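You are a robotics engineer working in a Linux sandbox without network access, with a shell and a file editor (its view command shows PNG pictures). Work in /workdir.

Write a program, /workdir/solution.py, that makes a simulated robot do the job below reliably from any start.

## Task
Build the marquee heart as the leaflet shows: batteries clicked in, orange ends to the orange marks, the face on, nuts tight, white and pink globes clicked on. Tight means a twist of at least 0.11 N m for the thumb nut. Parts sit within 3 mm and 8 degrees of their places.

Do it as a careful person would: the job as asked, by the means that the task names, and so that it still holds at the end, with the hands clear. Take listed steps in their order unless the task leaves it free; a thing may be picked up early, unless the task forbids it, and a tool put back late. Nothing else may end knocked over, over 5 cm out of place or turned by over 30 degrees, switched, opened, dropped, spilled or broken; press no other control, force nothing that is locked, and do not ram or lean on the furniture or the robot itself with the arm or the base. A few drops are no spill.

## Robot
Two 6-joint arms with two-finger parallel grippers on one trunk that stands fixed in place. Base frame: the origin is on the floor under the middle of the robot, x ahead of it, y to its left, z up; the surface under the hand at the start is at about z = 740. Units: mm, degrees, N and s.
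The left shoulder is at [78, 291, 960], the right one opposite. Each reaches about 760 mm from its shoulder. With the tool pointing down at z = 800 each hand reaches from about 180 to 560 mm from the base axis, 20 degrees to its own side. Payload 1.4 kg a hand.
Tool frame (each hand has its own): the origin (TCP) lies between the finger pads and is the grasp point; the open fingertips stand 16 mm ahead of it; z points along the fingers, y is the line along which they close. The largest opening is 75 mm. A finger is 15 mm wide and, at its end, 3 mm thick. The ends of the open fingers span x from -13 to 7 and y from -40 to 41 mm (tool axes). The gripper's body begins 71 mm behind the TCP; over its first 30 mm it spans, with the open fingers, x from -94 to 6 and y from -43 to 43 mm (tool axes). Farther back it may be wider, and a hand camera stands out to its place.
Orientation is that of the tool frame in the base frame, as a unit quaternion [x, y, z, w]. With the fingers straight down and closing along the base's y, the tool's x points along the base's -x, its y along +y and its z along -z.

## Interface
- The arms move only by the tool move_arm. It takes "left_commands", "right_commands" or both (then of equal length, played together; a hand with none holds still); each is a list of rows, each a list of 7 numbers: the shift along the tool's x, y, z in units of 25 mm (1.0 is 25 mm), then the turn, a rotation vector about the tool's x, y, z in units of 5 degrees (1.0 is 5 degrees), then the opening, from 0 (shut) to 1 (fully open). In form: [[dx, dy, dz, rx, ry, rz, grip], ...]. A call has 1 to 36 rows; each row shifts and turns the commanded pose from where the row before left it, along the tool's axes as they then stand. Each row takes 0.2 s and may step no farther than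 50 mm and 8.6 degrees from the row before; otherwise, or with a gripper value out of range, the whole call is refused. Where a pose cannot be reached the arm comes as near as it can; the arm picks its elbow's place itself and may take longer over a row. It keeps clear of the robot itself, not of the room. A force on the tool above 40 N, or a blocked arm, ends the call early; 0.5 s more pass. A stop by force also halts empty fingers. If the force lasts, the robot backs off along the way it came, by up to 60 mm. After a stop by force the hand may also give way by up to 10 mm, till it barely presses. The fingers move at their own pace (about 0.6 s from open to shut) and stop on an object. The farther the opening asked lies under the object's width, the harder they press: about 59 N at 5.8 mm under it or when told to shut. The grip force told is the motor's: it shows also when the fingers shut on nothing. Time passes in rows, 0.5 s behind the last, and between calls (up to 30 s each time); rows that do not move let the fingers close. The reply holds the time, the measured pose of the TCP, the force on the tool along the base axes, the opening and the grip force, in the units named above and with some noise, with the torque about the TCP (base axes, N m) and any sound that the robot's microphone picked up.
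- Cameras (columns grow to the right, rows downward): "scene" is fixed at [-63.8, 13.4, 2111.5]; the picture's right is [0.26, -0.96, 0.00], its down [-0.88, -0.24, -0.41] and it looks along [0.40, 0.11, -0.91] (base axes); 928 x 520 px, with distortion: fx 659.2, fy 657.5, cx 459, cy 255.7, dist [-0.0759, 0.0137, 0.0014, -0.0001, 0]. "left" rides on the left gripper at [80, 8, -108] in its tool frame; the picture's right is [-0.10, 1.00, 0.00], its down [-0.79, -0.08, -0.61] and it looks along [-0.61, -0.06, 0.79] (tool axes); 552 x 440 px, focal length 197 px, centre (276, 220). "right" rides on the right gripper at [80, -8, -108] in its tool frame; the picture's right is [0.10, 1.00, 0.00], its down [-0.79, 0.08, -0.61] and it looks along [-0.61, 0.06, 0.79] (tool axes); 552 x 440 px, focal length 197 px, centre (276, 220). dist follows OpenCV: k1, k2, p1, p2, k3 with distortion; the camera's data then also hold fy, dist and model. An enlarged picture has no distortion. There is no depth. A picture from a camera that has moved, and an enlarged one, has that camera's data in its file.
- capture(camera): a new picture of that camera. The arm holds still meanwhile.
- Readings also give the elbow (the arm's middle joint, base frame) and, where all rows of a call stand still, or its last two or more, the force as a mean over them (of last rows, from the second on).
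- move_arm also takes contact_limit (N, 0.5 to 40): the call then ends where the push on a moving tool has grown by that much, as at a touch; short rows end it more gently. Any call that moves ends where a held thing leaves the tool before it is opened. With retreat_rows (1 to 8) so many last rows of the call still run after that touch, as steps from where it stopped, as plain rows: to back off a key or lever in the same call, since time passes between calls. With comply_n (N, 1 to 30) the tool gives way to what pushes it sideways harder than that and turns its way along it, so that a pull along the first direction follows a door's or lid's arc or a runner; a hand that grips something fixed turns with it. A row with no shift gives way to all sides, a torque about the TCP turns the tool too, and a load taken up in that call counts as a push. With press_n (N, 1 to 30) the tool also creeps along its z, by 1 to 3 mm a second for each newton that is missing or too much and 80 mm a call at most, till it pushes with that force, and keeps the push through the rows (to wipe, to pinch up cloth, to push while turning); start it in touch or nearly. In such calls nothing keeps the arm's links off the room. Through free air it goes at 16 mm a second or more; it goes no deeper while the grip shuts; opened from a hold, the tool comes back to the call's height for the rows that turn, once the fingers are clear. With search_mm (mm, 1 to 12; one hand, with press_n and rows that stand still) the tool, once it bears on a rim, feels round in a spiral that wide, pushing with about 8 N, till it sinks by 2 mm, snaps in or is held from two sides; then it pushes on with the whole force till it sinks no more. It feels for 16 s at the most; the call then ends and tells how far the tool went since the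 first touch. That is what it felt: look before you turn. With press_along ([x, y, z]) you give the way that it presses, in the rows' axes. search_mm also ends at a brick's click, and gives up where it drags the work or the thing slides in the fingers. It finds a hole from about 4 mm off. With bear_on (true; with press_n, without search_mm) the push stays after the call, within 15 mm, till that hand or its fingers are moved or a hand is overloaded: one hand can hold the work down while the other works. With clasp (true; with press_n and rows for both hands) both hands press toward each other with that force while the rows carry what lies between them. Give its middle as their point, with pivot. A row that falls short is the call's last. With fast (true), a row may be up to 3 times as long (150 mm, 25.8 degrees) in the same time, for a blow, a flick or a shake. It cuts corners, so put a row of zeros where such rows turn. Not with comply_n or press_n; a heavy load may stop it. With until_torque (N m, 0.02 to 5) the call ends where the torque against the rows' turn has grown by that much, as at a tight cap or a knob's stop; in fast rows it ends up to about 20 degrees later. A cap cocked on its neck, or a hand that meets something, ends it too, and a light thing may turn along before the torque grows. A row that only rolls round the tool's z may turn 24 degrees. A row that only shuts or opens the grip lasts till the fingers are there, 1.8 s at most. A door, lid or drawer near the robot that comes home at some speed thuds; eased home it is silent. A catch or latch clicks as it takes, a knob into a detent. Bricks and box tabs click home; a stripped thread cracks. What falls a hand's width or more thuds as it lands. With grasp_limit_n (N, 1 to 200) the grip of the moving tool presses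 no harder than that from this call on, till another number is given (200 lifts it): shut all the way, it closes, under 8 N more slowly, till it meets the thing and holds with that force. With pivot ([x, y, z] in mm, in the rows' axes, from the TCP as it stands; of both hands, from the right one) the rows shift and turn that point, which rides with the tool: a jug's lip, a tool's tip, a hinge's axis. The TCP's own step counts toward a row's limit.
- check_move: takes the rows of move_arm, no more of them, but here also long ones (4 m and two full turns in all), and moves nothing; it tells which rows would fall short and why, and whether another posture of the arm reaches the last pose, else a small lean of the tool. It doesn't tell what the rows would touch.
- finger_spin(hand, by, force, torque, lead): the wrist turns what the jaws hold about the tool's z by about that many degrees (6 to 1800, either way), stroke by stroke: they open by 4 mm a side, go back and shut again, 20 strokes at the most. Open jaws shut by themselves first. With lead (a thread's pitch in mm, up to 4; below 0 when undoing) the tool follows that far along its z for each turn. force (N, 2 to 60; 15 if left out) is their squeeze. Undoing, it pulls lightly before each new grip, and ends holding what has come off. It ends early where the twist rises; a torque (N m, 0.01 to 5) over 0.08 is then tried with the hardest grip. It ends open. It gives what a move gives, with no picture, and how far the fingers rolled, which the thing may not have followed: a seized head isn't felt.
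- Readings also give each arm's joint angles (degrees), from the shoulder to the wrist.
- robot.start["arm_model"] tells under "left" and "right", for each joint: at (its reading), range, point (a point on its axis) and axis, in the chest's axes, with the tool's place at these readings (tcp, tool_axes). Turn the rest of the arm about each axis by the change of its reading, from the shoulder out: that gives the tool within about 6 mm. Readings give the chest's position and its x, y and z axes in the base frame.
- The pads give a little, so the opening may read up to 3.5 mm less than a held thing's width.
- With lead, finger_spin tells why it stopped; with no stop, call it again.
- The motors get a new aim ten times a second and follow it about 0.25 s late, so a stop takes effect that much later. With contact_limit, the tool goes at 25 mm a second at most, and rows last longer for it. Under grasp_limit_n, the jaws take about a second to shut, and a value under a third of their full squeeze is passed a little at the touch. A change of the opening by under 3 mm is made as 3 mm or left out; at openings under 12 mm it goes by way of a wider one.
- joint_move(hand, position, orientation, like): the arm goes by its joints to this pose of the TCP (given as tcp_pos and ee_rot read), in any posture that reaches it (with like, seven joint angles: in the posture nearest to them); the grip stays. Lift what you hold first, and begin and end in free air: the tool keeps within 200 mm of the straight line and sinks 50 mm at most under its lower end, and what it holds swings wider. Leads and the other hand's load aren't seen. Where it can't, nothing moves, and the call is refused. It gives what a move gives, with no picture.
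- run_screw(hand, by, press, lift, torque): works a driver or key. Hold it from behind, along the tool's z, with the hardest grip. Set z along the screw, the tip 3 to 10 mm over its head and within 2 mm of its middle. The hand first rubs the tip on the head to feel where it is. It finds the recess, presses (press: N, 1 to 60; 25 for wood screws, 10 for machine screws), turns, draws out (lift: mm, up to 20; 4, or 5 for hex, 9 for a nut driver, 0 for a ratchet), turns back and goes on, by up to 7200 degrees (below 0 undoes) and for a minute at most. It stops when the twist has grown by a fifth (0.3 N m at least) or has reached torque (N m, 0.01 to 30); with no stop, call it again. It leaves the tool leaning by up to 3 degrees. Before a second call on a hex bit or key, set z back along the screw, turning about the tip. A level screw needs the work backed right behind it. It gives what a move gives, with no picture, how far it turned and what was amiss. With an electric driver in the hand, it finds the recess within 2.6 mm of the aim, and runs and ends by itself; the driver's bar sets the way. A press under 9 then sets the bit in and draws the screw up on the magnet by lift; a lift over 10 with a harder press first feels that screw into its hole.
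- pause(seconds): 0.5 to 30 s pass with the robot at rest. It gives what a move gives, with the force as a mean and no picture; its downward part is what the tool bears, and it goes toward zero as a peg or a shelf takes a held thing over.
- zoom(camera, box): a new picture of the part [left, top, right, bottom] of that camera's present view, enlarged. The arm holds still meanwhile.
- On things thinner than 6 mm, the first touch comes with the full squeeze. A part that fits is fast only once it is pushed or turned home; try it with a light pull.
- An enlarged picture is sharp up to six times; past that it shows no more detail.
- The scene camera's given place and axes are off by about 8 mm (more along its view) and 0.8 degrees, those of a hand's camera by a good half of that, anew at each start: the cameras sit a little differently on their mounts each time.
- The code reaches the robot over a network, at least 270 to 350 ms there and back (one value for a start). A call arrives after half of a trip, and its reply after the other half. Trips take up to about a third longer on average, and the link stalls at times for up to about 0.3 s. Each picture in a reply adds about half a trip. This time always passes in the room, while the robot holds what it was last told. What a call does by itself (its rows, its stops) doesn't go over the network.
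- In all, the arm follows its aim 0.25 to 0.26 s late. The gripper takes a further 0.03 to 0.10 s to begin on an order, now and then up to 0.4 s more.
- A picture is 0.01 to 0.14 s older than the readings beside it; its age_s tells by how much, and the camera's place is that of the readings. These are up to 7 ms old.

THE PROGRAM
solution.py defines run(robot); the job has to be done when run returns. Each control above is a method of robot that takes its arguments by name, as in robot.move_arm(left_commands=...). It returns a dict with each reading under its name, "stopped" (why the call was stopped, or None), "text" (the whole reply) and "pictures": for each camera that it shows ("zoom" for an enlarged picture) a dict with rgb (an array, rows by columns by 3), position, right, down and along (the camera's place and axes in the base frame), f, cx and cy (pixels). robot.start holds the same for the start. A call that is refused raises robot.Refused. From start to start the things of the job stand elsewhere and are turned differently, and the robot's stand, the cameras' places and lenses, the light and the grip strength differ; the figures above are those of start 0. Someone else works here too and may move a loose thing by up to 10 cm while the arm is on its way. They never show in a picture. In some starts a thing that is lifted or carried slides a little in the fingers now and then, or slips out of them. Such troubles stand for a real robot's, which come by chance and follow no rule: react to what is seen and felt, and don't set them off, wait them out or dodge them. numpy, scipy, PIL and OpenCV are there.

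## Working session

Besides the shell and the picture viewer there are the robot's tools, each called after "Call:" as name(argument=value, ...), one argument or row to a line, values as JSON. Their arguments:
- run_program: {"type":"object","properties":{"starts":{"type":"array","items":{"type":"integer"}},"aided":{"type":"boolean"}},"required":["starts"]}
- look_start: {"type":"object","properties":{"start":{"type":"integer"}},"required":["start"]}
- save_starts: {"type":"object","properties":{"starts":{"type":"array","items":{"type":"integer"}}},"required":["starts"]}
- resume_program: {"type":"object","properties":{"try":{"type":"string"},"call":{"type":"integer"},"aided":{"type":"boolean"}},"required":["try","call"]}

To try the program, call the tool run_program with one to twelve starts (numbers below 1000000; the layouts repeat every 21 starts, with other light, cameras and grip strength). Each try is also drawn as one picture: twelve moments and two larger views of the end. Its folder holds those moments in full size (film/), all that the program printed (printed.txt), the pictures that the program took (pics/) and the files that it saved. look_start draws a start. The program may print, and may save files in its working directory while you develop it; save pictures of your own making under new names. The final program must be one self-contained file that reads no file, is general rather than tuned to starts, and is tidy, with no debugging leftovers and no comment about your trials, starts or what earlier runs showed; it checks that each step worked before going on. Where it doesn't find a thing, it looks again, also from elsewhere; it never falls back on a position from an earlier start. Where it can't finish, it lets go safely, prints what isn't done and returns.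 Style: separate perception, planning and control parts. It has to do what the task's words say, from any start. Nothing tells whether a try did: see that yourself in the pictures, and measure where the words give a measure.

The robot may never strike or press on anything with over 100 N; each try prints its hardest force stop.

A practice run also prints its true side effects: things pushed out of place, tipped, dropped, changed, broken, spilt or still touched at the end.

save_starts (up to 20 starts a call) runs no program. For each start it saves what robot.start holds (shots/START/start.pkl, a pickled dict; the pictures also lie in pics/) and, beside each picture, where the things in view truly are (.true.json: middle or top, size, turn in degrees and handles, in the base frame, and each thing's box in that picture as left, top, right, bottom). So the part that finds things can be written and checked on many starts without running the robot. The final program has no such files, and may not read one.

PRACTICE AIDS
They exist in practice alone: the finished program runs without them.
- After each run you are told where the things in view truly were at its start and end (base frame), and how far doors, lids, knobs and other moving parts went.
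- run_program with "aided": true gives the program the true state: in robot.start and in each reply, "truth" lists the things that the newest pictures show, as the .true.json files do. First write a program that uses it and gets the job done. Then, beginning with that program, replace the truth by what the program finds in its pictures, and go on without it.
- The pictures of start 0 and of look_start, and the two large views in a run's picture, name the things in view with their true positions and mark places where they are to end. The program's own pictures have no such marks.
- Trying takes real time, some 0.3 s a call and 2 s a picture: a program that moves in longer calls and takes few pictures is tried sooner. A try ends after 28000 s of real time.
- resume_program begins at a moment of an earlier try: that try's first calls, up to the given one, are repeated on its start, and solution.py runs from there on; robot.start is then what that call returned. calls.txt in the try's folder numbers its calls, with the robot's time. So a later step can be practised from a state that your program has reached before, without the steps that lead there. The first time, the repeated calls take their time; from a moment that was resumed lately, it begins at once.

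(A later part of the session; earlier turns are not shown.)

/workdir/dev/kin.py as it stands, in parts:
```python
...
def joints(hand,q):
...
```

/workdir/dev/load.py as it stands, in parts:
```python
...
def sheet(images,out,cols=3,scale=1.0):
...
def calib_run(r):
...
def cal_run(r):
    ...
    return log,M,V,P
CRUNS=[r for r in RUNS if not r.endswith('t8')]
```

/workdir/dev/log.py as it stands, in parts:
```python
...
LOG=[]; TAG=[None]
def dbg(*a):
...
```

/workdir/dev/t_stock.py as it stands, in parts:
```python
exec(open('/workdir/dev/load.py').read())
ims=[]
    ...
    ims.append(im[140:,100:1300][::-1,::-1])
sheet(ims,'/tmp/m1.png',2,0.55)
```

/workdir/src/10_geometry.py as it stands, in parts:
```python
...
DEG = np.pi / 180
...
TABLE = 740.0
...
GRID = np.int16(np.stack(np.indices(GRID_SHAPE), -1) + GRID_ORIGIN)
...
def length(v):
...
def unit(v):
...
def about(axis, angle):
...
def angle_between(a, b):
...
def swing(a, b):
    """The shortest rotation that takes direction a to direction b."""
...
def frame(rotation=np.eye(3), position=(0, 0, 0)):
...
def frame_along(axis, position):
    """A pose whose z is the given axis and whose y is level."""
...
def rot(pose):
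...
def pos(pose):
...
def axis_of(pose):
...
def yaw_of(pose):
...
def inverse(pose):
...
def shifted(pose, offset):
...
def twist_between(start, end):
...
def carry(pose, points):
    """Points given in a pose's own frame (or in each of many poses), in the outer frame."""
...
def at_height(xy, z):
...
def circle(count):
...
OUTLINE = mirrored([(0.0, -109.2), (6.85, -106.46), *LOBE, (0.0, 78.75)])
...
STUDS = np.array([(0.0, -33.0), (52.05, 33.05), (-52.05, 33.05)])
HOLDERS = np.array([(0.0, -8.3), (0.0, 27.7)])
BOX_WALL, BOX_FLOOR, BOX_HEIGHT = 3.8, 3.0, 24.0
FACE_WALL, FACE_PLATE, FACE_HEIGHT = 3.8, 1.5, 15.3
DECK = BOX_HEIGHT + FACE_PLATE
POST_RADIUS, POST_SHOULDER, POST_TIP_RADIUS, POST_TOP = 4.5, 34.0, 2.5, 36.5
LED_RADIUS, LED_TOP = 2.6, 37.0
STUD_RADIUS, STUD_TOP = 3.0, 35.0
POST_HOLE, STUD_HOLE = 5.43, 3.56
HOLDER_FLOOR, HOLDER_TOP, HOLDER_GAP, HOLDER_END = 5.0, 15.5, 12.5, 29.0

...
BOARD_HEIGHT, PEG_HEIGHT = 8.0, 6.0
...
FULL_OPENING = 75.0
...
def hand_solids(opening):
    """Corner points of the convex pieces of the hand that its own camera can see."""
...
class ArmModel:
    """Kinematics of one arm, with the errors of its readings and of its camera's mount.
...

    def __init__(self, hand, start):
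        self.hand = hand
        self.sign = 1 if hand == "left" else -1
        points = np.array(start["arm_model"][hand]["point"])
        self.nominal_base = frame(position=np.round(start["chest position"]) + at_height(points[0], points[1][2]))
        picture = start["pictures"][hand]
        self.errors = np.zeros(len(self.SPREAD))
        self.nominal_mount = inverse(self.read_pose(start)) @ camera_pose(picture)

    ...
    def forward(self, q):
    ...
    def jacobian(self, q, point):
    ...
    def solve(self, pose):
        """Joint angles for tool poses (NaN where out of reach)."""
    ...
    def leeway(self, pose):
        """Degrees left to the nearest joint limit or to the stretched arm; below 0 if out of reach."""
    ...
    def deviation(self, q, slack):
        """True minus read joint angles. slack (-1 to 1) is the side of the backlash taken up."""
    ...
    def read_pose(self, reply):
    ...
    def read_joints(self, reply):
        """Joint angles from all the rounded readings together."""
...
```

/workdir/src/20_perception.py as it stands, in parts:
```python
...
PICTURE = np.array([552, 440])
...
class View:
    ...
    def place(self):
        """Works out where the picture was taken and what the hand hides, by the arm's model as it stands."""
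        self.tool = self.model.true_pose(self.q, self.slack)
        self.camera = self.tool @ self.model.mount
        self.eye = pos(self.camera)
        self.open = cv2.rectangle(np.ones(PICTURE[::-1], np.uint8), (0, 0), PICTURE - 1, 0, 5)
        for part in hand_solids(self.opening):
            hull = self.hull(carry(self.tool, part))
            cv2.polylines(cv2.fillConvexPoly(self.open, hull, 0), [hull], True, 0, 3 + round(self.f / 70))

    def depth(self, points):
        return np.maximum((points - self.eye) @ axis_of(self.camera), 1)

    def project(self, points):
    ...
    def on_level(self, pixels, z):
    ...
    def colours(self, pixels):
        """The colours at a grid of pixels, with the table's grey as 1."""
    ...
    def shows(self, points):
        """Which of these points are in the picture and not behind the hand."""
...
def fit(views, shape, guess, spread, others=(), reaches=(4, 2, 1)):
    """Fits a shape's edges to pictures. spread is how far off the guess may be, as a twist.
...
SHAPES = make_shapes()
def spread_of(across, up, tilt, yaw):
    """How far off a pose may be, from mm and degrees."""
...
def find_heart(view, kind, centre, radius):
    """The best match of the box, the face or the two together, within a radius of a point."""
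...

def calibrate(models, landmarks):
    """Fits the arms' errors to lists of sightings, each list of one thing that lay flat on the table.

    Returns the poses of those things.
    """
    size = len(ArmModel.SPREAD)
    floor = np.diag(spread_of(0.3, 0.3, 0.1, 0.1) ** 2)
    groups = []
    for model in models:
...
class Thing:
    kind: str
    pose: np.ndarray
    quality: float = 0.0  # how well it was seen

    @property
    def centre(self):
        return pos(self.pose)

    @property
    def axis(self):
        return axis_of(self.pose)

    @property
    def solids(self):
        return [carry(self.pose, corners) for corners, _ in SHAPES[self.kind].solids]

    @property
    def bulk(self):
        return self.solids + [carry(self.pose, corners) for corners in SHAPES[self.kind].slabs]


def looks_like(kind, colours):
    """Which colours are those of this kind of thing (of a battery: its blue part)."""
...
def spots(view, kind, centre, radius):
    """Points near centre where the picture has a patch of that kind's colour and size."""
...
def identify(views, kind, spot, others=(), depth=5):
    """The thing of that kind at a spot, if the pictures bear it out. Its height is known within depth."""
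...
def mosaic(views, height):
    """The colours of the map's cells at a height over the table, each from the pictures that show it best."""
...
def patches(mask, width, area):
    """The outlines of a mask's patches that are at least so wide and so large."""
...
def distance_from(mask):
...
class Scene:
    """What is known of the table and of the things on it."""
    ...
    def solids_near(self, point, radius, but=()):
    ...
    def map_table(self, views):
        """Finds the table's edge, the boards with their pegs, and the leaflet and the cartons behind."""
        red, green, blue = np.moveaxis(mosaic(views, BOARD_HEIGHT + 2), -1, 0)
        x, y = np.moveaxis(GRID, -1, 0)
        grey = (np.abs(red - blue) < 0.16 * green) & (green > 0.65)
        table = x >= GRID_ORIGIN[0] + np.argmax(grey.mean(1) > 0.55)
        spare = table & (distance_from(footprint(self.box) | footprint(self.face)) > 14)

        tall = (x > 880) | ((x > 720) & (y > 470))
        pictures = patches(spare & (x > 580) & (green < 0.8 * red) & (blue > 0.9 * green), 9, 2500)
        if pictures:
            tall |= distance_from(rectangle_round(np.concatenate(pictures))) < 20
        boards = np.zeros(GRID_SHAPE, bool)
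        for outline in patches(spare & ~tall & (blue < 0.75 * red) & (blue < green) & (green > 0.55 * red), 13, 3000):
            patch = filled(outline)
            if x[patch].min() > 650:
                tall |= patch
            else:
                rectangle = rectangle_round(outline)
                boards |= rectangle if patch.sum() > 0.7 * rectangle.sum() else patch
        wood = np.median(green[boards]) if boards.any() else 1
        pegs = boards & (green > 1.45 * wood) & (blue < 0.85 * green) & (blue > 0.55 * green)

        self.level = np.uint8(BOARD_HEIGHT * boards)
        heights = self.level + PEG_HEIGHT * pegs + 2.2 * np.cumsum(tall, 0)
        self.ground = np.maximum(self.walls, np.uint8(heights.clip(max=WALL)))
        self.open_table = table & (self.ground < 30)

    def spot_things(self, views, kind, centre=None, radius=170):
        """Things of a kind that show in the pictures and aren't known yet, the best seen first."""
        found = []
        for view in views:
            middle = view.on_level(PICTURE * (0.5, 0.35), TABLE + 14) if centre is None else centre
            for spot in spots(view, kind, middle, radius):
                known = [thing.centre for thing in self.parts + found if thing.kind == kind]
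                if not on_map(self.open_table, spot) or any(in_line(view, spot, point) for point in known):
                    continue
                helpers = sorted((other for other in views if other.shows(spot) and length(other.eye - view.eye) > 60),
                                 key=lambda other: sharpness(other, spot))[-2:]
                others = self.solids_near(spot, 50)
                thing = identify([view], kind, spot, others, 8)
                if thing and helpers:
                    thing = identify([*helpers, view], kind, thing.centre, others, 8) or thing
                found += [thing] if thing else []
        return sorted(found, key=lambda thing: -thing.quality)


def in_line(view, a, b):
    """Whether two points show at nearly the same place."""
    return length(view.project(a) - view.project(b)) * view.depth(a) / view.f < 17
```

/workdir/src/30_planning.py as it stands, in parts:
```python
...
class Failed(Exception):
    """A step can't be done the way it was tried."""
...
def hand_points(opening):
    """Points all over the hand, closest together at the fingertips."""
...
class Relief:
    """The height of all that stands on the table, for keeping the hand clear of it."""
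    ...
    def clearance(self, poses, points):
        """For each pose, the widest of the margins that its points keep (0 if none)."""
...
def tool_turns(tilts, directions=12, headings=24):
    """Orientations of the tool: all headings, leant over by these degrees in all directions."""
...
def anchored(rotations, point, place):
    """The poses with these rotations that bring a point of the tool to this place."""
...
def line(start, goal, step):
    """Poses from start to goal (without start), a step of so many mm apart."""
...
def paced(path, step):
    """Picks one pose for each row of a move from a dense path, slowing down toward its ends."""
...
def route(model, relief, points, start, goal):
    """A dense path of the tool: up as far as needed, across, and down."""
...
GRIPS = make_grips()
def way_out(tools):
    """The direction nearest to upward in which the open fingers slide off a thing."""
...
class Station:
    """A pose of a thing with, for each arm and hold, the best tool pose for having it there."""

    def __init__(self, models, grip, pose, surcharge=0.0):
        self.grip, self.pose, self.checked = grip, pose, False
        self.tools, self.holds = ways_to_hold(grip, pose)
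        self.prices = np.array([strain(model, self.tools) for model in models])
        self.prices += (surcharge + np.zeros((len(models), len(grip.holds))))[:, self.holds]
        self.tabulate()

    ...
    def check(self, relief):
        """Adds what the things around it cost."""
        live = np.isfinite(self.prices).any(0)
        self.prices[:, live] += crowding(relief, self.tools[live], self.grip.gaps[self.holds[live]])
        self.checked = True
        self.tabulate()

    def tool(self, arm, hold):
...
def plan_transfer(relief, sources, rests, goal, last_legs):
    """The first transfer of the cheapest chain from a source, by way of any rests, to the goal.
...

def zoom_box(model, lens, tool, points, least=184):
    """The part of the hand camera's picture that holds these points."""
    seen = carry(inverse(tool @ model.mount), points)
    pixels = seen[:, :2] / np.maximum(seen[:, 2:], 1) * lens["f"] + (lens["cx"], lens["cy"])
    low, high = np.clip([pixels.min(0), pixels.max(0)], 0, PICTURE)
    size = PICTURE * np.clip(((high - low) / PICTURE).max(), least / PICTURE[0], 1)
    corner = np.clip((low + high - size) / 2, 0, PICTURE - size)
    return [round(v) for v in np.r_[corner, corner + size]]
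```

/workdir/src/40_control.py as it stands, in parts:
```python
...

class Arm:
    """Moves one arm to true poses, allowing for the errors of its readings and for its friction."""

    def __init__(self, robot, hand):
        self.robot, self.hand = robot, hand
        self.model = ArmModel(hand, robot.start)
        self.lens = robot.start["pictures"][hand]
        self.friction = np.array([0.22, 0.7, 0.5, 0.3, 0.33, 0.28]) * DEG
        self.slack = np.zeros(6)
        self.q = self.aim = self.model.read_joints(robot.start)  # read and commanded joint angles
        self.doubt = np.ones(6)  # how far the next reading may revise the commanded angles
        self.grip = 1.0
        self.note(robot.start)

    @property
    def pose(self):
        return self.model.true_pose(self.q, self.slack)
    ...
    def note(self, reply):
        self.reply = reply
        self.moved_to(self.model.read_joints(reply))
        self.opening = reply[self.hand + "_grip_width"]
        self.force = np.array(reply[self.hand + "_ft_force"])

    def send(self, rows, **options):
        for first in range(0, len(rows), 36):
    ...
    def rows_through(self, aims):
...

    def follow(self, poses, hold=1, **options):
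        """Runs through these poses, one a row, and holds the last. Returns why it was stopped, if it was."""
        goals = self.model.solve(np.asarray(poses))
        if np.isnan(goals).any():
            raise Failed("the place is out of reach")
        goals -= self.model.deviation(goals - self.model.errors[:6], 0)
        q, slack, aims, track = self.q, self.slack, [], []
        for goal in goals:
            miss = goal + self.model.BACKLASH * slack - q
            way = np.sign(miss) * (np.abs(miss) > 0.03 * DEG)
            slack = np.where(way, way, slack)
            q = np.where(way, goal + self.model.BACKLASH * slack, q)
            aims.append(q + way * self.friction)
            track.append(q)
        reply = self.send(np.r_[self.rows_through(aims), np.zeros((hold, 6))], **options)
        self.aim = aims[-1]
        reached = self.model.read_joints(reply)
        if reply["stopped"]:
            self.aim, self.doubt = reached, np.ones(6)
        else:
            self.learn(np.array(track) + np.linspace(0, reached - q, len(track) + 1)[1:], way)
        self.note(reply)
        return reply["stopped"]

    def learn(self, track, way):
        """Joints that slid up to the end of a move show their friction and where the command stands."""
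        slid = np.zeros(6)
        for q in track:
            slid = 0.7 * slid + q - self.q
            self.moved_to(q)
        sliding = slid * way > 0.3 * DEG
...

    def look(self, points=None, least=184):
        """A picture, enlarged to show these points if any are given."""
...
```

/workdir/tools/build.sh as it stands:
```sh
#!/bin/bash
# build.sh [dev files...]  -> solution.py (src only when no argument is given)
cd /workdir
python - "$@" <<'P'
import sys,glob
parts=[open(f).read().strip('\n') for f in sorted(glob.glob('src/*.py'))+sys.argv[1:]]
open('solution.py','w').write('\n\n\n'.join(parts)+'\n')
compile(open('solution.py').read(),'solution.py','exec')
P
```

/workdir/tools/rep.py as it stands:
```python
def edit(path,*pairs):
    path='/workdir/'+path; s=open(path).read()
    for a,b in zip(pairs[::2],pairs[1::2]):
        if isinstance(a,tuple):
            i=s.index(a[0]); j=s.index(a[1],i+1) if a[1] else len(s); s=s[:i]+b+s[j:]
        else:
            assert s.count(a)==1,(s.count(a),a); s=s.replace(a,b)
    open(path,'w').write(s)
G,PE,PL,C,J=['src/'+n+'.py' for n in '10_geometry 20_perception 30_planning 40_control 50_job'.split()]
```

```bash
cd /workdir && cat > /tmp/ed.py <<'P'
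exec(open('/workdir/tools/rep.py').read())
edit(G,"3.8, 3.0, 24.0","3.8, 5.0, 26.8","3.8, 1.5, 15.3","3.8, 4.0, 18.0","4.5, 34.0, 2.5, 36.5","4.5, 36.8, 2.5, 39.3","2.6, 37.0","2.6, 39.8","3.0, 35.0","3.0, 37.8","5.0, 15.5, 12.5","7.0, 18.3, 12.5")
P
python /tmp/ed.py; cat > dev/recal.py <<'P'
exec(open('/workdir/dev/load.py').read())
out={}
for r in CRUNS:
    log,M,V,S,P,raw=calib_run(r); out[r]=({h:m.errors for h,m in M.items()},P)
    print(r,[ (k,np.median([s.share for s in S[k]]).round(2),np.median([pos(s.pose)[2]-740 for s in S[k]]).round(2)) for k in S])
pickle.dump(out,open('/workdir/dev/CAL.pkl','wb'))
P
python dev/recal.py; cat > /tmp/a.py <<'P'
exec(open('/workdir/dev/load.py').read())
# heights of features by photo-consistency across views
def best_z(V,p,xy,zs):
    sc=[]
    for z in zs:
        pts=carry(p,at_height(xy,z)); C=np.array([v.colours(v.project(pts)[None])[0] for v in V if v.shows(pts).all()])
        C=C/C.mean((1,2),keepdims=True); sc.append(np.mean(abs(C-np.median(C,0))))
    return zs[np.argmin(sc)]
def patch(x0,x1,y0,y1): return np.array(list(product(np.arange(x0,x1,.5),np.arange(y0,y1,.5))))
ims=[]
for r in CRUNS:
    log,M,V,P=cal_run(r); B=[v for v in V if v.tag=='box']; zs=np.arange(-2,44,.25)
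    print(r,'plus',best_z(B,P[0],patch(8,21,-13,-3),zs[:70]),'minus',best_z(B,P[0],patch(-20,-8,-12,-5),zs[:70]),'orange',best_z(B,P[0],patch(25,33,-20,4),zs[40:110]),'wire',best_z(B,P[0],patch(40,50,-30,-20),zs[:70]))
    if len(ims)<4:
        for v in sorted(B,key=lambda v:length((v.eye-pos(P[0]))[:2]))[:1]:
            g=carry(P[0],at_height(np.stack(np.meshgrid(np.arange(-40,40,.2),np.arange(-25,45,.2)),-1),18.3)); ims.append(np.clip(v.colours(v.project(g))**.6*200,0,255))
sheet(ims,'/tmp/m1.png',4,0.8)
P
python /tmp/a.py
```

```text
011_start0 [('box', np.float64(0.91), np.float64(0.02)), ('face', np.float64(0.98), np.float64(0.53))]
011_start3 [('box', np.float64(0.89), np.float64(-0.08)), ('face', np.float64(0.96), np.float64(0.2))]
011_start17 [('box', np.float64(0.89), np.float64(0.04)), ('face', np.float64(0.97), np.float64(0.27))]
011_start26 [('box', np.float64(0.9), np.float64(-0.0)), ('face', np.float64(0.96), np.float64(0.61))]
011_start31 [('box', np.float64(0.91), np.float64(-0.04)), ('face', np.float64(0.96), np.float64(-0.0))]
011_start35 [('box', np.float64(0.88), np.float64(-0.05)), ('face', np.float64(0.96), np.float64(0.3))]
011_start0 plus 7.75 minus 8.0 orange 19.0 wire 14.75
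011_start3 plus 8.5 minus 8.0 orange 19.5 wire 5.5
011_start17 plus 8.0 minus 8.0 orange 19.25 wire 10.25
011_start26 plus 8.25 minus 8.25 orange 20.0 wire 5.75
011_start31 plus 8.5 minus 8.25 orange 22.25 wire 5.75
011_start35 plus 8.25 minus 8.0 orange 20.5 wire 5.75
```

View /tmp/m1.png

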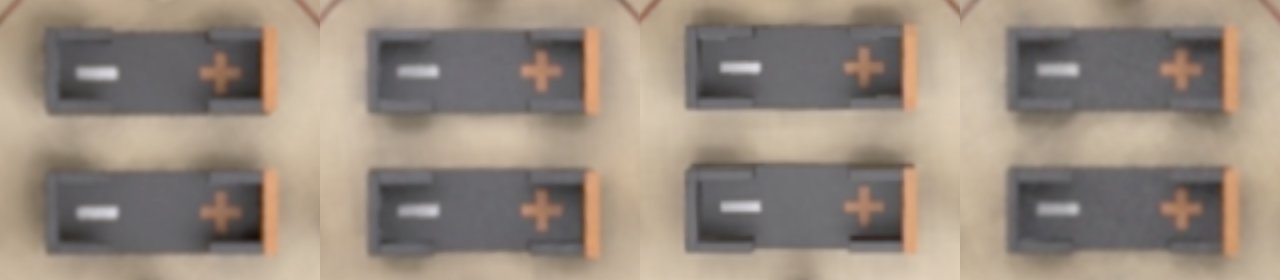

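```bash
cd /workdir && cat > /tmp/ed.py <<'P'
exec(open('/workdir/tools/rep.py').read())
edit(G,"7.0, 18.3, 12.5","7.8, 18.8, 12.5","[(0.0, -8.3), (0.0, 27.7)]","[(0.0, -8.0), (0.0, 27.8)]")
edit(PE,"        red, green, blue = np.moveaxis(mosaic(views, BOARD_HEIGHT + 2), -1, 0)\n","        colours = mosaic(views, BOARD_HEIGHT + 2)\n        red, green, blue = np.moveaxis(colours, -1, 0)\n",
"np.concatenate(pictures))) < 20","np.concatenate(pictures))) < 30",
"        for outline in patches(spare & ~tall & (blue < 0.75 * red) & (blue < green) & (green > 0.55 * red), 13, 3000):\n",
"""        brown = (blue < 0.75 * red) & (blue < green) | (distance_from(looks_like("battery", colours)) < 4)
        for outline in patches(spare & ~tall & brown, 27, 3000):
""",
"centre=None, radius=170","centre=None, radius=230")
edit(C,("class Arm:","    def __init__"),'''class Arm:
    """Moves one arm to true poses, allowing for the errors of its readings and for its friction.

    It pushes by commanding each joint beyond its place, as far as that joint's softness calls for.
    """

    SOFTNESS = 1 / np.array([75, 75, 75, 19, 11, 9.0]) + ArmModel.SAG  # radians per N m

''',
'''        self.force = np.array(reply[self.hand + "_ft_force"])
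''','''        self.force = np.array(reply[self.hand + "_ft_force"])
        self.torque = np.array(reply[self.hand + "_wrist_torque"])
''',
("    def follow(self, poses","    def learn("),'''    def joints_for(self, poses):
        """The readings at which the tool truly has these poses."""
        q = self.model.solve(np.asarray(poses))
        if np.isnan(q).any():
            raise Failed("the place is out of reach")
        return q - self.model.deviation(q - self.model.errors[:6], 0)

    def command(self, aims, hold, **options):
        reply = self.send(np.r_[self.rows_through(aims), np.zeros((hold, 6))], **options)
        if reply["stopped"]:
            self.note(reply)
            self.aim, self.doubt = self.q, np.ones(6)
            raise Stopped(reply["stopped"])
        self.aim = [self.aim, *aims][-1]
        return reply

    def follow(self, poses, touching=False):
        """Runs through these poses, one a row."""
        q, slack, aims, track = self.q, self.slack, [], []
        for goal in self.joints_for(poses):
            miss = goal + self.model.BACKLASH * slack - q
            way = np.sign(miss) * (np.abs(miss) > 0.03 * DEG)
            slack = np.where(way, way, slack)
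            q = np.where(way, goal + self.model.BACKLASH * slack, q)
            aims.append(q + way * self.friction)
            track.append(q)
        reply = self.command(aims, 1)
        if not touching:
            lag = self.model.read_joints(reply) - q
            self.learn(np.array(track) + np.linspace(0, lag, len(track) + 1)[1:], way)
        self.note(reply)

    def settle(self, pose, point, tolerance=0.5, tries=4):
        """Corrects the tool's pose till a point that rides with it is within a tolerance, seen from above."""
        for _ in range(tries):
            miss = carry(self.pose, point) - carry(pose, point)
            if length(miss * (1, 1, 0.4)) < tolerance:
                break
            self.follow([pose])

    def push(self, poses, point, wrenches, hold=1):
        """Puts forces (N) and torques (N m) on a point that rides with the tool, one a row."""
        poses = np.broadcast_to(poses, (len(wrenches), 4, 4))
        aims = [q + self.SOFTNESS * (wrench * np.repeat([1e-3, 1], 3) @ self.model.jacobian(q, carry(pose, point)))
                for q, pose, wrench in zip(self.joints_for(poses), poses, wrenches)]
        self.note(self.command(aims, hold))

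    def set_fingers(self, gap, **options):
        self.grip = gap / FULL_OPENING
        self.note(self.command([], 2, **options))

''',
'''class Arm:''','''class Stopped(Failed):
    """The robot ended a move early."""


def downward(*forces):
    return np.outer(forces, [0, 0, -1, 0, 0, 0])


class Arm:''')
P
python /tmp/ed.py; cat > src/50_job.py <<'P'
# ======================================================================================
# The job
# ======================================================================================

PARTS = {"battery": 2, "nut": 3, "white globe": 6, "pink globe": 6}


class Workbench:
    """Both arms at the table: getting about, looking, taking things up and putting them down."""

    def __init__(self, robot):
        self.arms = [Arm(robot, "left"), Arm(robot, "right")]
        self.models = [arm.model for arm in self.arms]
        self.arm = self.arms[1]  # the one at work; the other is kept out of its way
        self.scene = Scene()
        self.held = self.hold = None  # the thing in the hand and its pose in the tool frame

    def relief(self, without=None):
        things = [thing for thing in self.scene.things if thing not in (without, self.held)]
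        return Relief(self.scene.ground, [solid for thing in things for solid in thing.bulk])

    def go(self, pose, gap=None):
        points = hand_points(round(max(self.arm.opening, gap or 0)))
        if self.held:
            points = np.concatenate([points, *(solid[::3] for solid in Thing(self.held.kind, self.hold).bulk)])
        if gap:
            self.arm.grip = gap / FULL_OPENING
        self.arm.follow(paced(route(self.arm.model, self.relief(), points, self.arm.pose, pose), 24 if self.held else 40))

    def slide(self, pose, step=10, touching=False):
        self.arm.follow(line(self.arm.pose, pose, step), touching)

    def park(self):
        model = self.arm.model
        self.go(model.forward(np.array([25 * model.sign, -15, 108, 76, 0, 0]) * DEG))

    def use(self, arm):
        if arm is not self.arm:
            self.park()
            self.arm = arm

    def survey(self):
        """Pictures of the whole table."""
        views = []
        for arm, rows in zip(self.arms, ((420, 190), (-60, -320))):
            self.use(arm)
            for y, xs in zip(rows, ((290, 460, 650), (650, 460, 290))):
                for x in xs:
                    target = np.array([x, y, TABLE])
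                    self.go(survey_pose(arm.model, self.relief(), target), FULL_OPENING)
                    views += [arm.look(target[None], 276), arm.look()]
        return views[::2] + views[1::2]

    def get_ready(self):
        """Finds the box and the face, calibrates both arms on them, and takes stock of the table."""
        views = self.survey()
        scene = self.scene
        scene.box, scene.face = (locate_heart(views, kind) for kind in ("box", "face"))
        scene.map_table(views)
        sightings = {scene.box: [], scene.face: []}
        for arm, thing, count in ((1, scene.box, 8), (0, scene.box, 8), (0, scene.face, 3)):
            self.use(self.arms[arm])
            for pose in calibration_poses(self.arm.model, self.relief(), thing.centre, count):
                self.go(pose)
                view = self.arm.look(thing.centre + at_height(135 * circle(12), 20))
                sighting = find_heart(view, thing.kind, thing.centre, 120)
                if sighting.share > 0.55:
                    sightings[thing].append(sighting)
        for _ in range(2):
            scene.box.pose, scene.face.pose = calibrate(self.models, list(sightings.values()))
            for thing, seen in sightings.items():
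                for sighting in seen:
                    sighting.view.place()
                seen[:] = [fit([s.view], SHAPES[thing.kind], thing.pose, spread_of(3, 3, 1, 1)) for s in seen]
        for view in views:
            view.place()
        scene.map_table(views)
        for kind, count in PARTS.items():
            scene.parts += scene.spot_things(views, kind)[:count]
P
cat > /tmp/ed.py <<'P'
exec(open('/workdir/tools/rep.py').read())
edit(PE,'''def calibrate(''','''def locate_heart(views, kind):
    """The box, the face or the two together, lying on the table, from the picture that shows it best."""
    sightings = [find_heart(view, kind, view.on_level(PICTURE * (0.5, 0.35), TABLE), 200) for view in views]
    best = max(sightings, key=lambda sighting: sighting.merit)
    if best.merit < 30:
        return None
    return Thing(kind, frame(about(Z, yaw_of(best.pose)), at_height(pos(best.pose), TABLE)))


def calibrate(''')
edit(PL,'''def zoom_box(''','''def viewpoints(model, relief, target, pixel_row, distances, margin=18):
    """Tool poses that have the target in the middle of a row of the picture, and their lines of sight."""
    sight = rot(model.mount) @ unit([0, pixel_row - 220, 197])
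    turns = tool_turns((0, 10, 20, 30, 40, 50))
    poses = np.concatenate([anchored(turns, pos(model.mount) + far * sight, target) for far in distances])
    poses = poses[model.leeway(poses) > 5]
    poses = poses[relief.clearance(poses, hand_points(FULL_OPENING)) >= margin]
    return poses, rot(poses) @ sight


def survey_pose(model, relief, target):
    poses, sights = viewpoints(model, relief, target, 120, (330, 390))
    return poses[np.argmin(sights[:, 2] - 0.3 * poses[:, 1, 1] + poses[:, 2, 3] / 2000)]


def calibration_poses(model, relief, target, count):
    """A round of viewpoints that differ as much as they can in all the joints."""
    poses, sights = viewpoints(model, relief, target + 18 * Z, 160, (230, 290, 370))
    poses = poses[(sights[:, 2] < -np.cos(48 * DEG)) & (poses[:, 2, 3] > TABLE + 95)]
    q = model.solve(poses) * (2, 2, 2, 1.5, 1.5, 0.7)
    chosen = [np.argmin(length(q - q.mean(0)))]
    while len(chosen) < count:
        chosen.append(np.argmax(length(q[:, None] - q[chosen]).min(1) - length(pos(poses) - target) / 300))
    for i in range(1, count):
        chosen[i:] = sorted(chosen[i:], key=lambda k: length(q[k] - q[chosen[i - 1]]))
    return poses[chosen]


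def zoom_box(''')
P
python /tmp/ed.py; cat > dev/mock.py <<'P'
exec(open('/workdir/dev/load.py').read())
def layout(s):
    st=pickle.load(open(f'/workdir/shots/{s}/start.pkl','rb')); T=json.load(open(f'/workdir/shots/{s}/pics/000_scene.true.json'))['things']
    S=Scene(); rng=np.random.default_rng(s)
    for t in T:
        c=np.array(t['centre'])
        if 'back' in t['name']: S.box=Thing('box',frame(about(Z,t['yaw']*DEG),at_height(c,TABLE)))
        elif 'face' in t['name']: S.face=Thing('face',frame(about(Z,t['yaw']*DEG),at_height(c,TABLE)))
        elif 'batt' in t['name']: S.parts.append(Thing('battery',frame_along(X,c)))
        elif 'globe' in t['name']:
            a=about(Z,rng.uniform(0,7))@about(Y,t['tilt']*DEG)@Z; S.parts.append(Thing(t['name'],frame_along(a,c+0.5*Z+3.6*a*(t['tilt']<10))))
    x,y=np.moveaxis(GRID,-1,0); far=max([S.box.centre[0]+170]+[t.centre[0]+28 for t in S.parts if abs(t.centre[1]-S.box.centre[1])<200])
    S.ground=np.maximum(S.walls,np.uint8((2.2*(x-far)*(abs(y-S.box.centre[1])<230)).clip(0,255)))
    S.open_table=(S.ground<30)&(x>[t for t in S.parts if t.kind=='battery'][0].centre[0]-80)
    return S,[ArmModel(h,st) for h in('left','right')],st
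P
cat > /tmp/a.py <<'P'
exec(open('/workdir/dev/mock.py').read())
for s in range(21):
    S,M,st=layout(s); out=[]; t0=time.time()
    def rel(w): return Relief(S.ground,[b for t in S.things if t is not w for b in t.bulk])
    def tr(t,goal):
        g=GRIPS[t.kind]
        try:
            p=plan_transfer(rel(t),[Station(M,g,t.pose)],[],Station(M,g,goal),lambda p:True); a,b=p.source.tool(p.arm,p.hold),p.target.tool(p.arm,p.hold); m=M[p.arm]
            out.append(f'{t.kind[0]} {"LR"[p.arm]} c{p.cost:.1f} tilt {angle_between(axis_of(a),-Z)/DEG:.0f},{angle_between(axis_of(b),-Z)/DEG:.0f} lee {m.leeway(a):.0f},{m.leeway(b):.0f} |'); t.pose=goal
        except Failed as e: out.append(t.kind+' FAIL |')
    for t,h in zip([t for t in S.parts if t.kind=='battery'],HOLDERS): tr(t,S.box.pose@frame_along(X,at_height(h,HOLDER_FLOOR+7)))
    tr(S.face,shifted(S.box.pose,BOX_HEIGHT*Z)); print(s,*out,round(time.time()-t0,1))
S0=Scene(); R=Relief(S0.ground,[])
for m,rows in zip(M,((420,190),(-60,-320))):
    cur=m.read_pose(st)
    for P in [survey_pose(m,R,np.array([x,y,TABLE])) for y in rows for x in (290,460,650)]+[m.forward(np.array([25*m.sign,-15,108,76,0,0])*DEG)]:
        route(m,R,hand_points(75),cur,P); cur=P; print(pos(P).round(),end=' ')
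P
python /tmp/a.py
```

```text
0 b L c2.6 tilt 5,0 lee 29,15 | b L c3.7 tilt 10,5 lee 26,16 | f L c4.1 tilt 10,10 lee 48,18 | 0.1
1 b L c2.3 tilt 16,15 lee 31,44 | b L c2.6 tilt 30,30 lee 31,43 | f L c2.8 tilt 0,0 lee 27,19 | 0.1
2 b L c2.5 tilt 5,0 lee 42,17 | b L c3.7 tilt 5,5 lee 38,16 | f L c3.1 tilt 0,0 lee 25,8 | 0.1
3 b L c2.3 tilt 16,15 lee 39,35 | b L c2.6 tilt 30,30 lee 41,32 | f L c2.7 tilt 10,10 lee 35,32 | 0.1
4 b L c2.6 tilt 5,0 lee 42,12 | b L c3.8 tilt 5,5 lee 38,11 | f L c2.8 tilt 0,0 lee 42,13 | 0.1
5 b L c2.3 tilt 16,15 lee 31,35 | b L c2.6 tilt 30,30 lee 31,35 | f L c2.6 tilt 0,0 lee 48,40 | 0.1
6 b L c2.2 tilt 15,15 lee 50,43 | b L c2.5 tilt 30,30 lee 49,37 | f L c2.6 tilt 0,0 lee 39,48 | 0.1
7 b L c2.3 tilt 16,15 lee 38,39 | b L c2.6 tilt 30,30 lee 39,38 | f L c2.8 tilt 10,10 lee 18,46 | 0.1
8 b L c2.4 tilt 18,15 lee 27,29 | b L c2.7 tilt 31,30 lee 25,31 | f L c2.7 tilt 0,0 lee 32,36 | 0.1
9 b L c2.3 tilt 16,15 lee 38,40 | b L c3.4 tilt 16,16 lee 33,38 | f L c2.6 tilt 0,0 lee 35,44 | 0.1
10 b L c2.5 tilt 18,15 lee 20,20 | b L c2.8 tilt 31,30 lee 20,22 | f L c2.8 tilt 0,0 lee 22,20 | 0.1
11 b L c2.3 tilt 18,15 lee 27,37 | b L c2.6 tilt 31,30 lee 25,39 | f L c2.8 tilt 0,0 lee 22,26 | 0.1
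12 b L c2.3 tilt 16,15 lee 33,25 | b L c2.9 tilt 23,22 lee 31,14 | f L c4.6 tilt 20,20 lee 15,13 | 0.1
13 b L c2.2 tilt 15,15 lee 47,45 | b L c2.5 tilt 30,30 lee 49,38 | f L c2.9 tilt 20,20 lee 21,47 | 0.1
14 b L c2.3 tilt 16,15 lee 38,39 | b L c2.6 tilt 30,30 lee 39,38 | f L c2.6 tilt 0,0 lee 30,43 | 0.1
15 b L c2.2 tilt 16,15 lee 43,47 | b L c2.8 tilt 30,30 lee 42,46 | f L c2.7 tilt 10,10 lee 25,42 | 0.1
16 b L c2.2 tilt 16,15 lee 43,48 | battery FAIL | f L c2.9 tilt 0,0 lee 13,49 | 0.1
17 b L c2.7 tilt 10,0 lee 26,13 | b L c3.9 tilt 12,9 lee 25,10 | f L c2.9 tilt 20,20 lee 34,22 | 0.1
18 b L c2.3 tilt 16,15 lee 38,39 | b L c2.6 tilt 30,30 lee 39,38 | f L c2.6 tilt 0,0 lee 31,43 | 0.1
19 b L c2.2 tilt 16,15 lee 44,42 | b L c2.5 tilt 30,30 lee 45,40 | f L c4.4 tilt 0,0 lee 34,14 | 0.1
20 b L c2.2 tilt 15,15 lee 46,49 | b L c2.5 tilt 30,30 lee 49,48 | f L c2.6 tilt 0,0 lee 50,39 | 0.1
[344. 419. 951.] [458. 386. 955.] [571. 360. 933.] [344. 189. 951.] [458. 222. 955.] [556. 189. 936.] [ 243.  385. 1018.] [341. -77. 951.] [459. -91. 955.] [558. -58. 937.] [ 346. -318.  950.] [ 459. -285.  955.] [ 587. -305.  948.] [ 243. -385. 1018.] 
```

```bash
cd /workdir && cat >> src/50_job.py <<'P'

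    def look_from(self, point, distance, away_from=None):
        """Brings the camera to a steep view of a point, or to one at an angle to a given line of sight."""
        model = self.arm.model
        poses, sights = viewpoints(model, self.relief(), point, 150, (distance, 1.3 * distance, 1.7 * distance), 12)
        if not len(poses):
            raise Failed("the place can't be looked at")
        costs = (2 * sights[:, 2] + length(pos(poses @ model.mount) - point) / distance
                 + 0.2 * length(model.solve(poses) - self.arm.q))
        if away_from is not None:
            costs += 4 * np.maximum(30 * DEG - angle_between(sights, away_from), 0)
        self.go(poses[np.argmin(costs)], None if self.held else FULL_OPENING)

    def refresh(self, thing):
        """Looks at a part from where the hand is. Returns whether it is still about there."""
        view = self.arm.look(thing.centre + at_height(45 * circle(4), 0), 120)
        others = self.scene.solids_near(thing.centre, 70, but=[thing])
        near = sorted(spots(view, thing.kind, thing.centre, 24), key=lambda spot: length(spot - thing.centre))
        for spot in near + [thing.centre]:
            seen = identify([view], thing.kind, spot, others)
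            if seen:
                earlier = [old for old in thing.views if in_line(view, seen.centre, thing.centre, 4)]
                earlier = sorted(earlier, key=lambda old: length(old.eye - view.eye))[-1:]
                seen = earlier and identify([*earlier, view], thing.kind, seen.centre, others) or seen
                thing.pose, thing.quality, thing.views = seen.pose, seen.quality, [*earlier, view]
                return True
        return False

    def take(self, thing, tool):
        """From above the thing: down to this tool pose, grip, and up again."""
        grip, above = GRIPS[thing.kind], self.arm.pose
        self.slide(shifted(tool, 25 * way_out(tool)))
        self.slide(tool, 7)
        self.arm.settle(tool, (0, 0, 10), 1.0, 2)
        self.hold = inverse(self.arm.pose) @ thing.pose
        self.arm.set_fingers(0, grasp_limit_n=grip.force)
        self.held, thing.views = thing, []
        self.slide(shifted(tool, (above - tool)[2, 3] * Z), 8)

    def measure_hold(self):
        """Looks how the held thing sits in the fingers."""
        kind, guess = self.held.kind, self.arm.pose @ self.hold
        view = self.arm.look(np.concatenate(Thing(kind, guess).solids), 130)
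        seen = fit([view], SHAPES[kind], guess, spread_of(3, 3, 8, 8), reaches=(5, 4, 3, 2, 1))
        self.hold = inverse(view.tool) @ seen.pose
        return seen

    def measure(self, kind, pose):
        """The pose of the box, the face or the two together, as seen from where the hand is."""
        view = self.arm.look(carry(pose, at_height(OUTLINE, 30)))
        others = self.scene.solids_near(pos(pose), 150, but=[self.scene.box, self.scene.face, self.held])
        if self.held:
            view.hide(Thing(self.held.kind, view.tool @ self.hold).bulk)
        return fit([view], SHAPES[kind], pose, spread_of(4, 1.5, 0.3, 2), others, (6, 4, 2, 1))
P
cat > /tmp/ed.py <<'P'
exec(open('/workdir/tools/rep.py').read())
edit(PE,('''        for part in hand_solids(self.opening):''','    def depth('),'''        self.hide(carry(self.tool, part) for part in hand_solids(self.opening))

    def hide(self, solids):
        for hull in map(self.hull, solids):
            cv2.polylines(cv2.fillConvexPoly(self.open, hull, 0), [hull], True, 0, 3 + round(self.f / 70))

''',
"def in_line(view, a, b):","def in_line(view, a, b, within=17):","/ view.f < 17","/ view.f < within",
"    quality: float = 0.0  # how well it was seen\n","    quality: float = 0.0  # how well it was seen\n    views: list = field(default_factory=list)  # close looks at it as it now lies\n")
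edit(PL,"    def __init__(self, models, grip, pose, surcharge=0.0):\n        self.grip, self.pose, self.checked = grip, pose, False\n",
"    def __init__(self, models, grip, pose, surcharge=0.0, gap=FULL_OPENING):\n        self.grip, self.pose, self.checked = grip, pose, False\n        self.gaps = np.minimum(grip.gaps, gap)\n",
"self.grip.gaps[self.holds[live]]","self.gaps[self.holds[live]]")
P
python /tmp/ed.py; cat >> dev/log.py <<'P'
def brief(P): return f'{pos(P).round(1)} ax {axis_of(P).round(3)}'
def _wrap(cls,name,after):
    f=getattr(cls,name,None)
    if f is None: return
    def g(s,*a,**k):
        r=f(s,*a,**k); after(s,r,*a,**k); return r
    setattr(cls,name,g)
def _truth(kind,c):
    T=[t for t in LOG[-1]['reply'].get('truth') or [] if kind in t['name']]
    if T: t=min(T,key=lambda t:length(c-t['centre'])); return f"true {t['centre']} tilt {t['tilt']} yaw {t['yaw']}"
    return ''
_wrap(Workbench,'refresh',lambda s,r,t:dbg('refresh',t.kind,r,brief(t.pose),f'q{t.quality:.2f}',len(t.views),_truth(t.kind,t.centre)))
_wrap(Workbench,'measure_hold',lambda s,r,*a:dbg('hold',brief(s.hold),r and f'q{r.share:.2f} n{r.count}',_truth(s.held.kind,pos(s.arm.pose))))
_wrap(Workbench,'measure',lambda s,r,k,p,*a:dbg('measure',k,(twist_between(p,r.pose)/[1,1,1,DEG,DEG,DEG]).round(2),f'q{r.share:.2f} n{r.count}'))
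_wrap(Arm,'set_fingers',lambda s,r,g,**k:dbg('fingers',g,'->',s.opening,s.reply[s.hand+'_grasp_force']))
_wrap(Arm,'push',lambda s,r,P,pt,W,*a,**k:dbg('push',W[-1],'off',(carry(s.pose,pt)-carry(np.reshape(P,(-1,4,4))[-1],pt)).round(1),'F',s.force,'M',s.torque,'w',s.opening))
_wrap(Arm,'settle',lambda s,r,P,pt,*a,**k:dbg('settle',(carry(s.pose,pt)-carry(P,pt)).round(2),(twist_between(P,s.pose)[3:]/DEG).round(2)))
P
cat > dev/e8.py <<'P'
def corrected(tool,hold,goal,point):
    R=swing(rot(tool)@axis_of(hold),axis_of(goal))@rot(tool)
    return anchored(R,carry(hold,point),carry(goal,point))
def fetch(B,t,goal,rests=(),last=lambda p:True,surcharge=0.0):
    g=GRIPS[t.kind]
    def plan(): return plan_transfer(B.relief(t),[Station(B.models,g,t.pose)],[Station(B.models,g,r) for r in rests],Station(B.models,g,goal,surcharge,gap=max(round(g.width+6),14)),last)
    p=plan(); B.use(B.arms[p.arm]); tool=p.source.tool(p.arm,p.hold)
    if t.kind!='face':
        B.look_from(t.centre,190,t.centre-pos(shifted(tool,45*Z)@B.arm.model.mount)); B.refresh(t)
        if t.kind=='nut' and t.axis[2]<0: t.pose=frame_along(-t.axis,t.centre)
        p=plan(); B.use(B.arms[p.arm]); tool=p.source.tool(p.arm,p.hold)
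    B.go(shifted(tool,45*way_out(tool)),g.gaps[p.hold]); old=t.pose
    if t.kind=='face': t.pose=B.measure('face',t.pose).pose; tool=t.pose@inverse(old)@tool
    else: B.refresh(t); tool=shifted(tool,t.centre-pos(old))
    dbg('TAKE',t.kind,B.arm.hand,brief(tool),'to',brief(p.target.tool(p.arm,p.hold)))
    B.take(t,tool); dbg('planned hold',brief(B.hold),B.arm.opening); B.measure_hold()
    return p.target.tool(p.arm,p.hold),p.target.pose
def batteries(B):
    S=B.scene; O=np.zeros(3)
    for t,h in zip([t for t in S.parts if t.kind=='battery'],HOLDERS):
        seat=frame_along(X,at_height(h,HOLDER_FLOOR+7))
        tool,_=fetch(B,t,S.box.pose@seat); A=B.arm
        B.go(shifted(tool,40*Z)); B.measure_hold(); box=B.measure('box',S.box.pose).pose
        tool=corrected(tool,B.hold,box@seat,O); B.slide(shifted(tool,14*Z),7); B.measure_hold(); box=B.measure('box',box).pose
        tool=corrected(tool,B.hold,box@seat,O); pt=pos(B.hold); A.settle(shifted(tool,13*Z),pt,0.4)
        B.slide(shifted(tool,-2*Z),2.5,True); A.settle(tool,pt,9,0); B.measure_hold()
        for f in (4,10,18,27): A.push(tool,pt,downward(f*.8,f),2)
        A.push(tool,pt,downward(18,9,3),2); B.measure_hold()
        A.set_fingers(20); t.pose=box@seat; B.held=None; B.slide(shifted(tool,50*Z)); B.refresh(t); dbg('seat error',carry(inverse(box),t.centre)-pos(seat))
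def face(B):
    S=B.scene; t=S.face; up=frame(position=BOX_HEIGHT*Z)
    tool,goal=fetch(B,t,S.box.pose@up); A=B.arm
    inward=unit(at_height(pos(goal)-pos(tool),0)); tool=goal@inverse(B.hold)
    B.go(shifted(tool,60*inward+45*Z)); B.measure_hold(); box=B.measure('box',S.box.pose).pose
    tool=box@up@inverse(B.hold); B.slide(shifted(tool,22*Z)); B.measure_hold(); tool=box@up@inverse(B.hold); pt=pos(B.hold)
    A.settle(shifted(tool,16*Z),pt,0.5); B.measure_hold()
    for z in (10,4,-1): B.slide(shifted(tool,z*Z),2,True); A.settle(tool,pt,99,0); B.measure_hold()
    A.set_fingers(15); t.pose=box@up; B.held=None; B.slide(shifted(tool,50*Z)); B.look_from(t.centre,230)
    S.box.pose=B.measure('heart',box).pose; B.measure('face',S.box.pose@up); dbg(_truth('face',t.centre),_truth('box',t.centre))
def main(robot):
    B=Workbench(robot); B.get_ready(); dbg([(t.kind[0],t.centre.round().tolist()) for t in B.scene.parts])
    batteries(B); face(B)
P
tools/build.sh dev/log.py dev/e8.py
```

```text
(no output)
```

Call:
run_program(
  starts=[1,4],
  aided=true,
)

```text
start 1: the program ran to its end; ended at 311 s after 169 calls; force stops 0; side effects: none; picture: runs/014_start1/film.png
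truly, at the start (base frame, mm): heart back box middle [377.0, 100.0, 758.0], turned -5.0 degrees; red heart face middle [492.0, 399.0, 749.0], turned 161.0 degrees; white globe middle [595.0, -119.0, 751.0], turned 96.0 degrees; pink globe middle [455.0, -357.0, 752.0], turned 79.0 degrees; white globe middle [527.0, -346.0, 752.0], turned -124.0 degrees; pink globe middle [648.0, -259.0, 752.0], turned -157.0 degrees; white globe middle [676.0, -139.0, 752.0], turned -144.0 degrees; pink globe middle [282.0, -201.0, 752.0], turned -35.0 degrees; white globe middle [279.0, -285.0, 752.0], turned -104.0 degrees; pink globe middle [567.0, 75.0, 752.0], turned 68.0 degrees; white globe middle [356.0, -374.0, 752.0], turned -160.0 degrees; pink globe middle [650.0, -200.0, 752.0], turned -178.0 degrees; white globe middle [413.0, -78.0, 752.0], turned -12.0 degrees; pink globe middle [363.0, -268.0, 760.0], turned 39.0 degrees; battery middle [336.0, -81.0, 755.0], turned 0.0 degrees; battery middle [336.0, -125.0, 755.0], turned 0.0 degrees
truly, at the end (base frame, mm): heart back box middle [378.0, 100.0, 758.0], turned -5.0 degrees; red heart face middle [479.0, 322.0, 749.0], turned 162.0 degrees; white globe middle [595.0, -119.0, 751.0], turned 96.0 degrees; pink globe middle [455.0, -357.0, 752.0], turned 79.0 degrees; white globe middle [527.0, -346.0, 752.0], turned -124.0 degrees; pink globe middle [648.0, -259.0, 752.0], turned -157.0 degrees; white globe middle [676.0, -139.0, 752.0], turned -144.0 degrees; pink globe middle [282.0, -201.0, 752.0], turned -35.0 degrees; white globe middle [279.0, -285.0, 752.0], turned -104.0 degrees; pink globe middle [567.0, 75.0, 752.0], turned 68.0 degrees; white globe middle [356.0, -374.0, 752.0], turned -160.0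 degrees; pink globe middle [650.0, -200.0, 752.0], turned -178.0 degrees; white globe middle [413.0, -78.0, 752.0], turned -12.0 degrees; pink globe middle [361.0, -265.0, 760.0], turned 126.0 degrees; battery middle [377.0, 94.0, 754.0], turned -5.0 degrees; battery middle [380.0, 130.0, 754.0], turned -5.0 degrees

start 4: the program ran to its end; ended at 344 s after 174 calls; force stops 0; side effects: none; picture: runs/014_start4/film.png
truly, at the start (base frame, mm): heart back box middle [468.0, 185.0, 758.0], turned 96.0 degrees; red heart face middle [386.0, 503.0, 749.0], turned -51.0 degrees; white globe middle [265.0, -120.0, 760.0], turned -95.0 degrees; pink globe middle [370.0, 23.0, 752.0], turned 179.0 degrees; white globe middle [318.0, 183.0, 752.0], turned -73.0 degrees; pink globe middle [550.0, -155.0, 752.0], turned -20.0 degrees; white globe middle [254.0, -194.0, 760.0], turned 79.0 degrees; pink globe middle [514.0, -244.0, 752.0], turned 38.0 degrees; white globe middle [261.0, 137.0, 752.0], turned -118.0 degrees; pink globe middle [333.0, -98.0, 759.0], turned -177.0 degrees; white globe middle [329.0, -184.0, 756.0], turned 43.0 degrees; pink globe middle [402.0, -129.0, 760.0], turned -154.0 degrees; white globe middle [575.0, -3.0, 752.0], turned -51.0 degrees; pink globe middle [256.0, -290.0, 752.0], turned -71.0 degrees; battery middle [286.0, 19.0, 755.0], turned 0.0 degrees; battery middle [286.0, -25.0, 755.0], turned 0.0 degrees
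truly, at the end (base frame, mm): heart back box middle [469.0, 185.0, 758.0], turned 96.0 degrees; red heart face middle [386.0, 503.0, 749.0], turned -51.0 degrees; white globe middle [269.0, -117.0, 760.0], turned -9.0 degrees; pink globe middle [370.0, 23.0, 752.0], turned 179.0 degrees; white globe middle [318.0, 183.0, 752.0], turned -73.0 degrees; pink globe middle [550.0, -155.0, 752.0], turned -20.0 degrees; white globe middle [257.0, -202.0, 756.0], turned -75.0 degrees; pink globe middle [514.0, -244.0, 752.0], turned 38.0 degrees; white globe middle [261.0, 137.0, 752.0], turned -118.0 degrees; pink globe middle [333.0, -101.0, 759.0], turned -128.0 degrees; white globe middle [329.0, -182.0, 756.0], turned 38.0 degrees; pink globe middle [400.0, -126.0, 760.0], turned 119.0 degrees; white globe middle [575.0, -3.0, 752.0], turned -51.0 degrees; pink globe middle [256.0, -290.0, 752.0], turned -71.0 degrees; battery middle [286.0, 23.0, 755.0], turned 0.0 degrees; battery middle [437.0, 194.0, 760.0], turned 95.0 degrees
```

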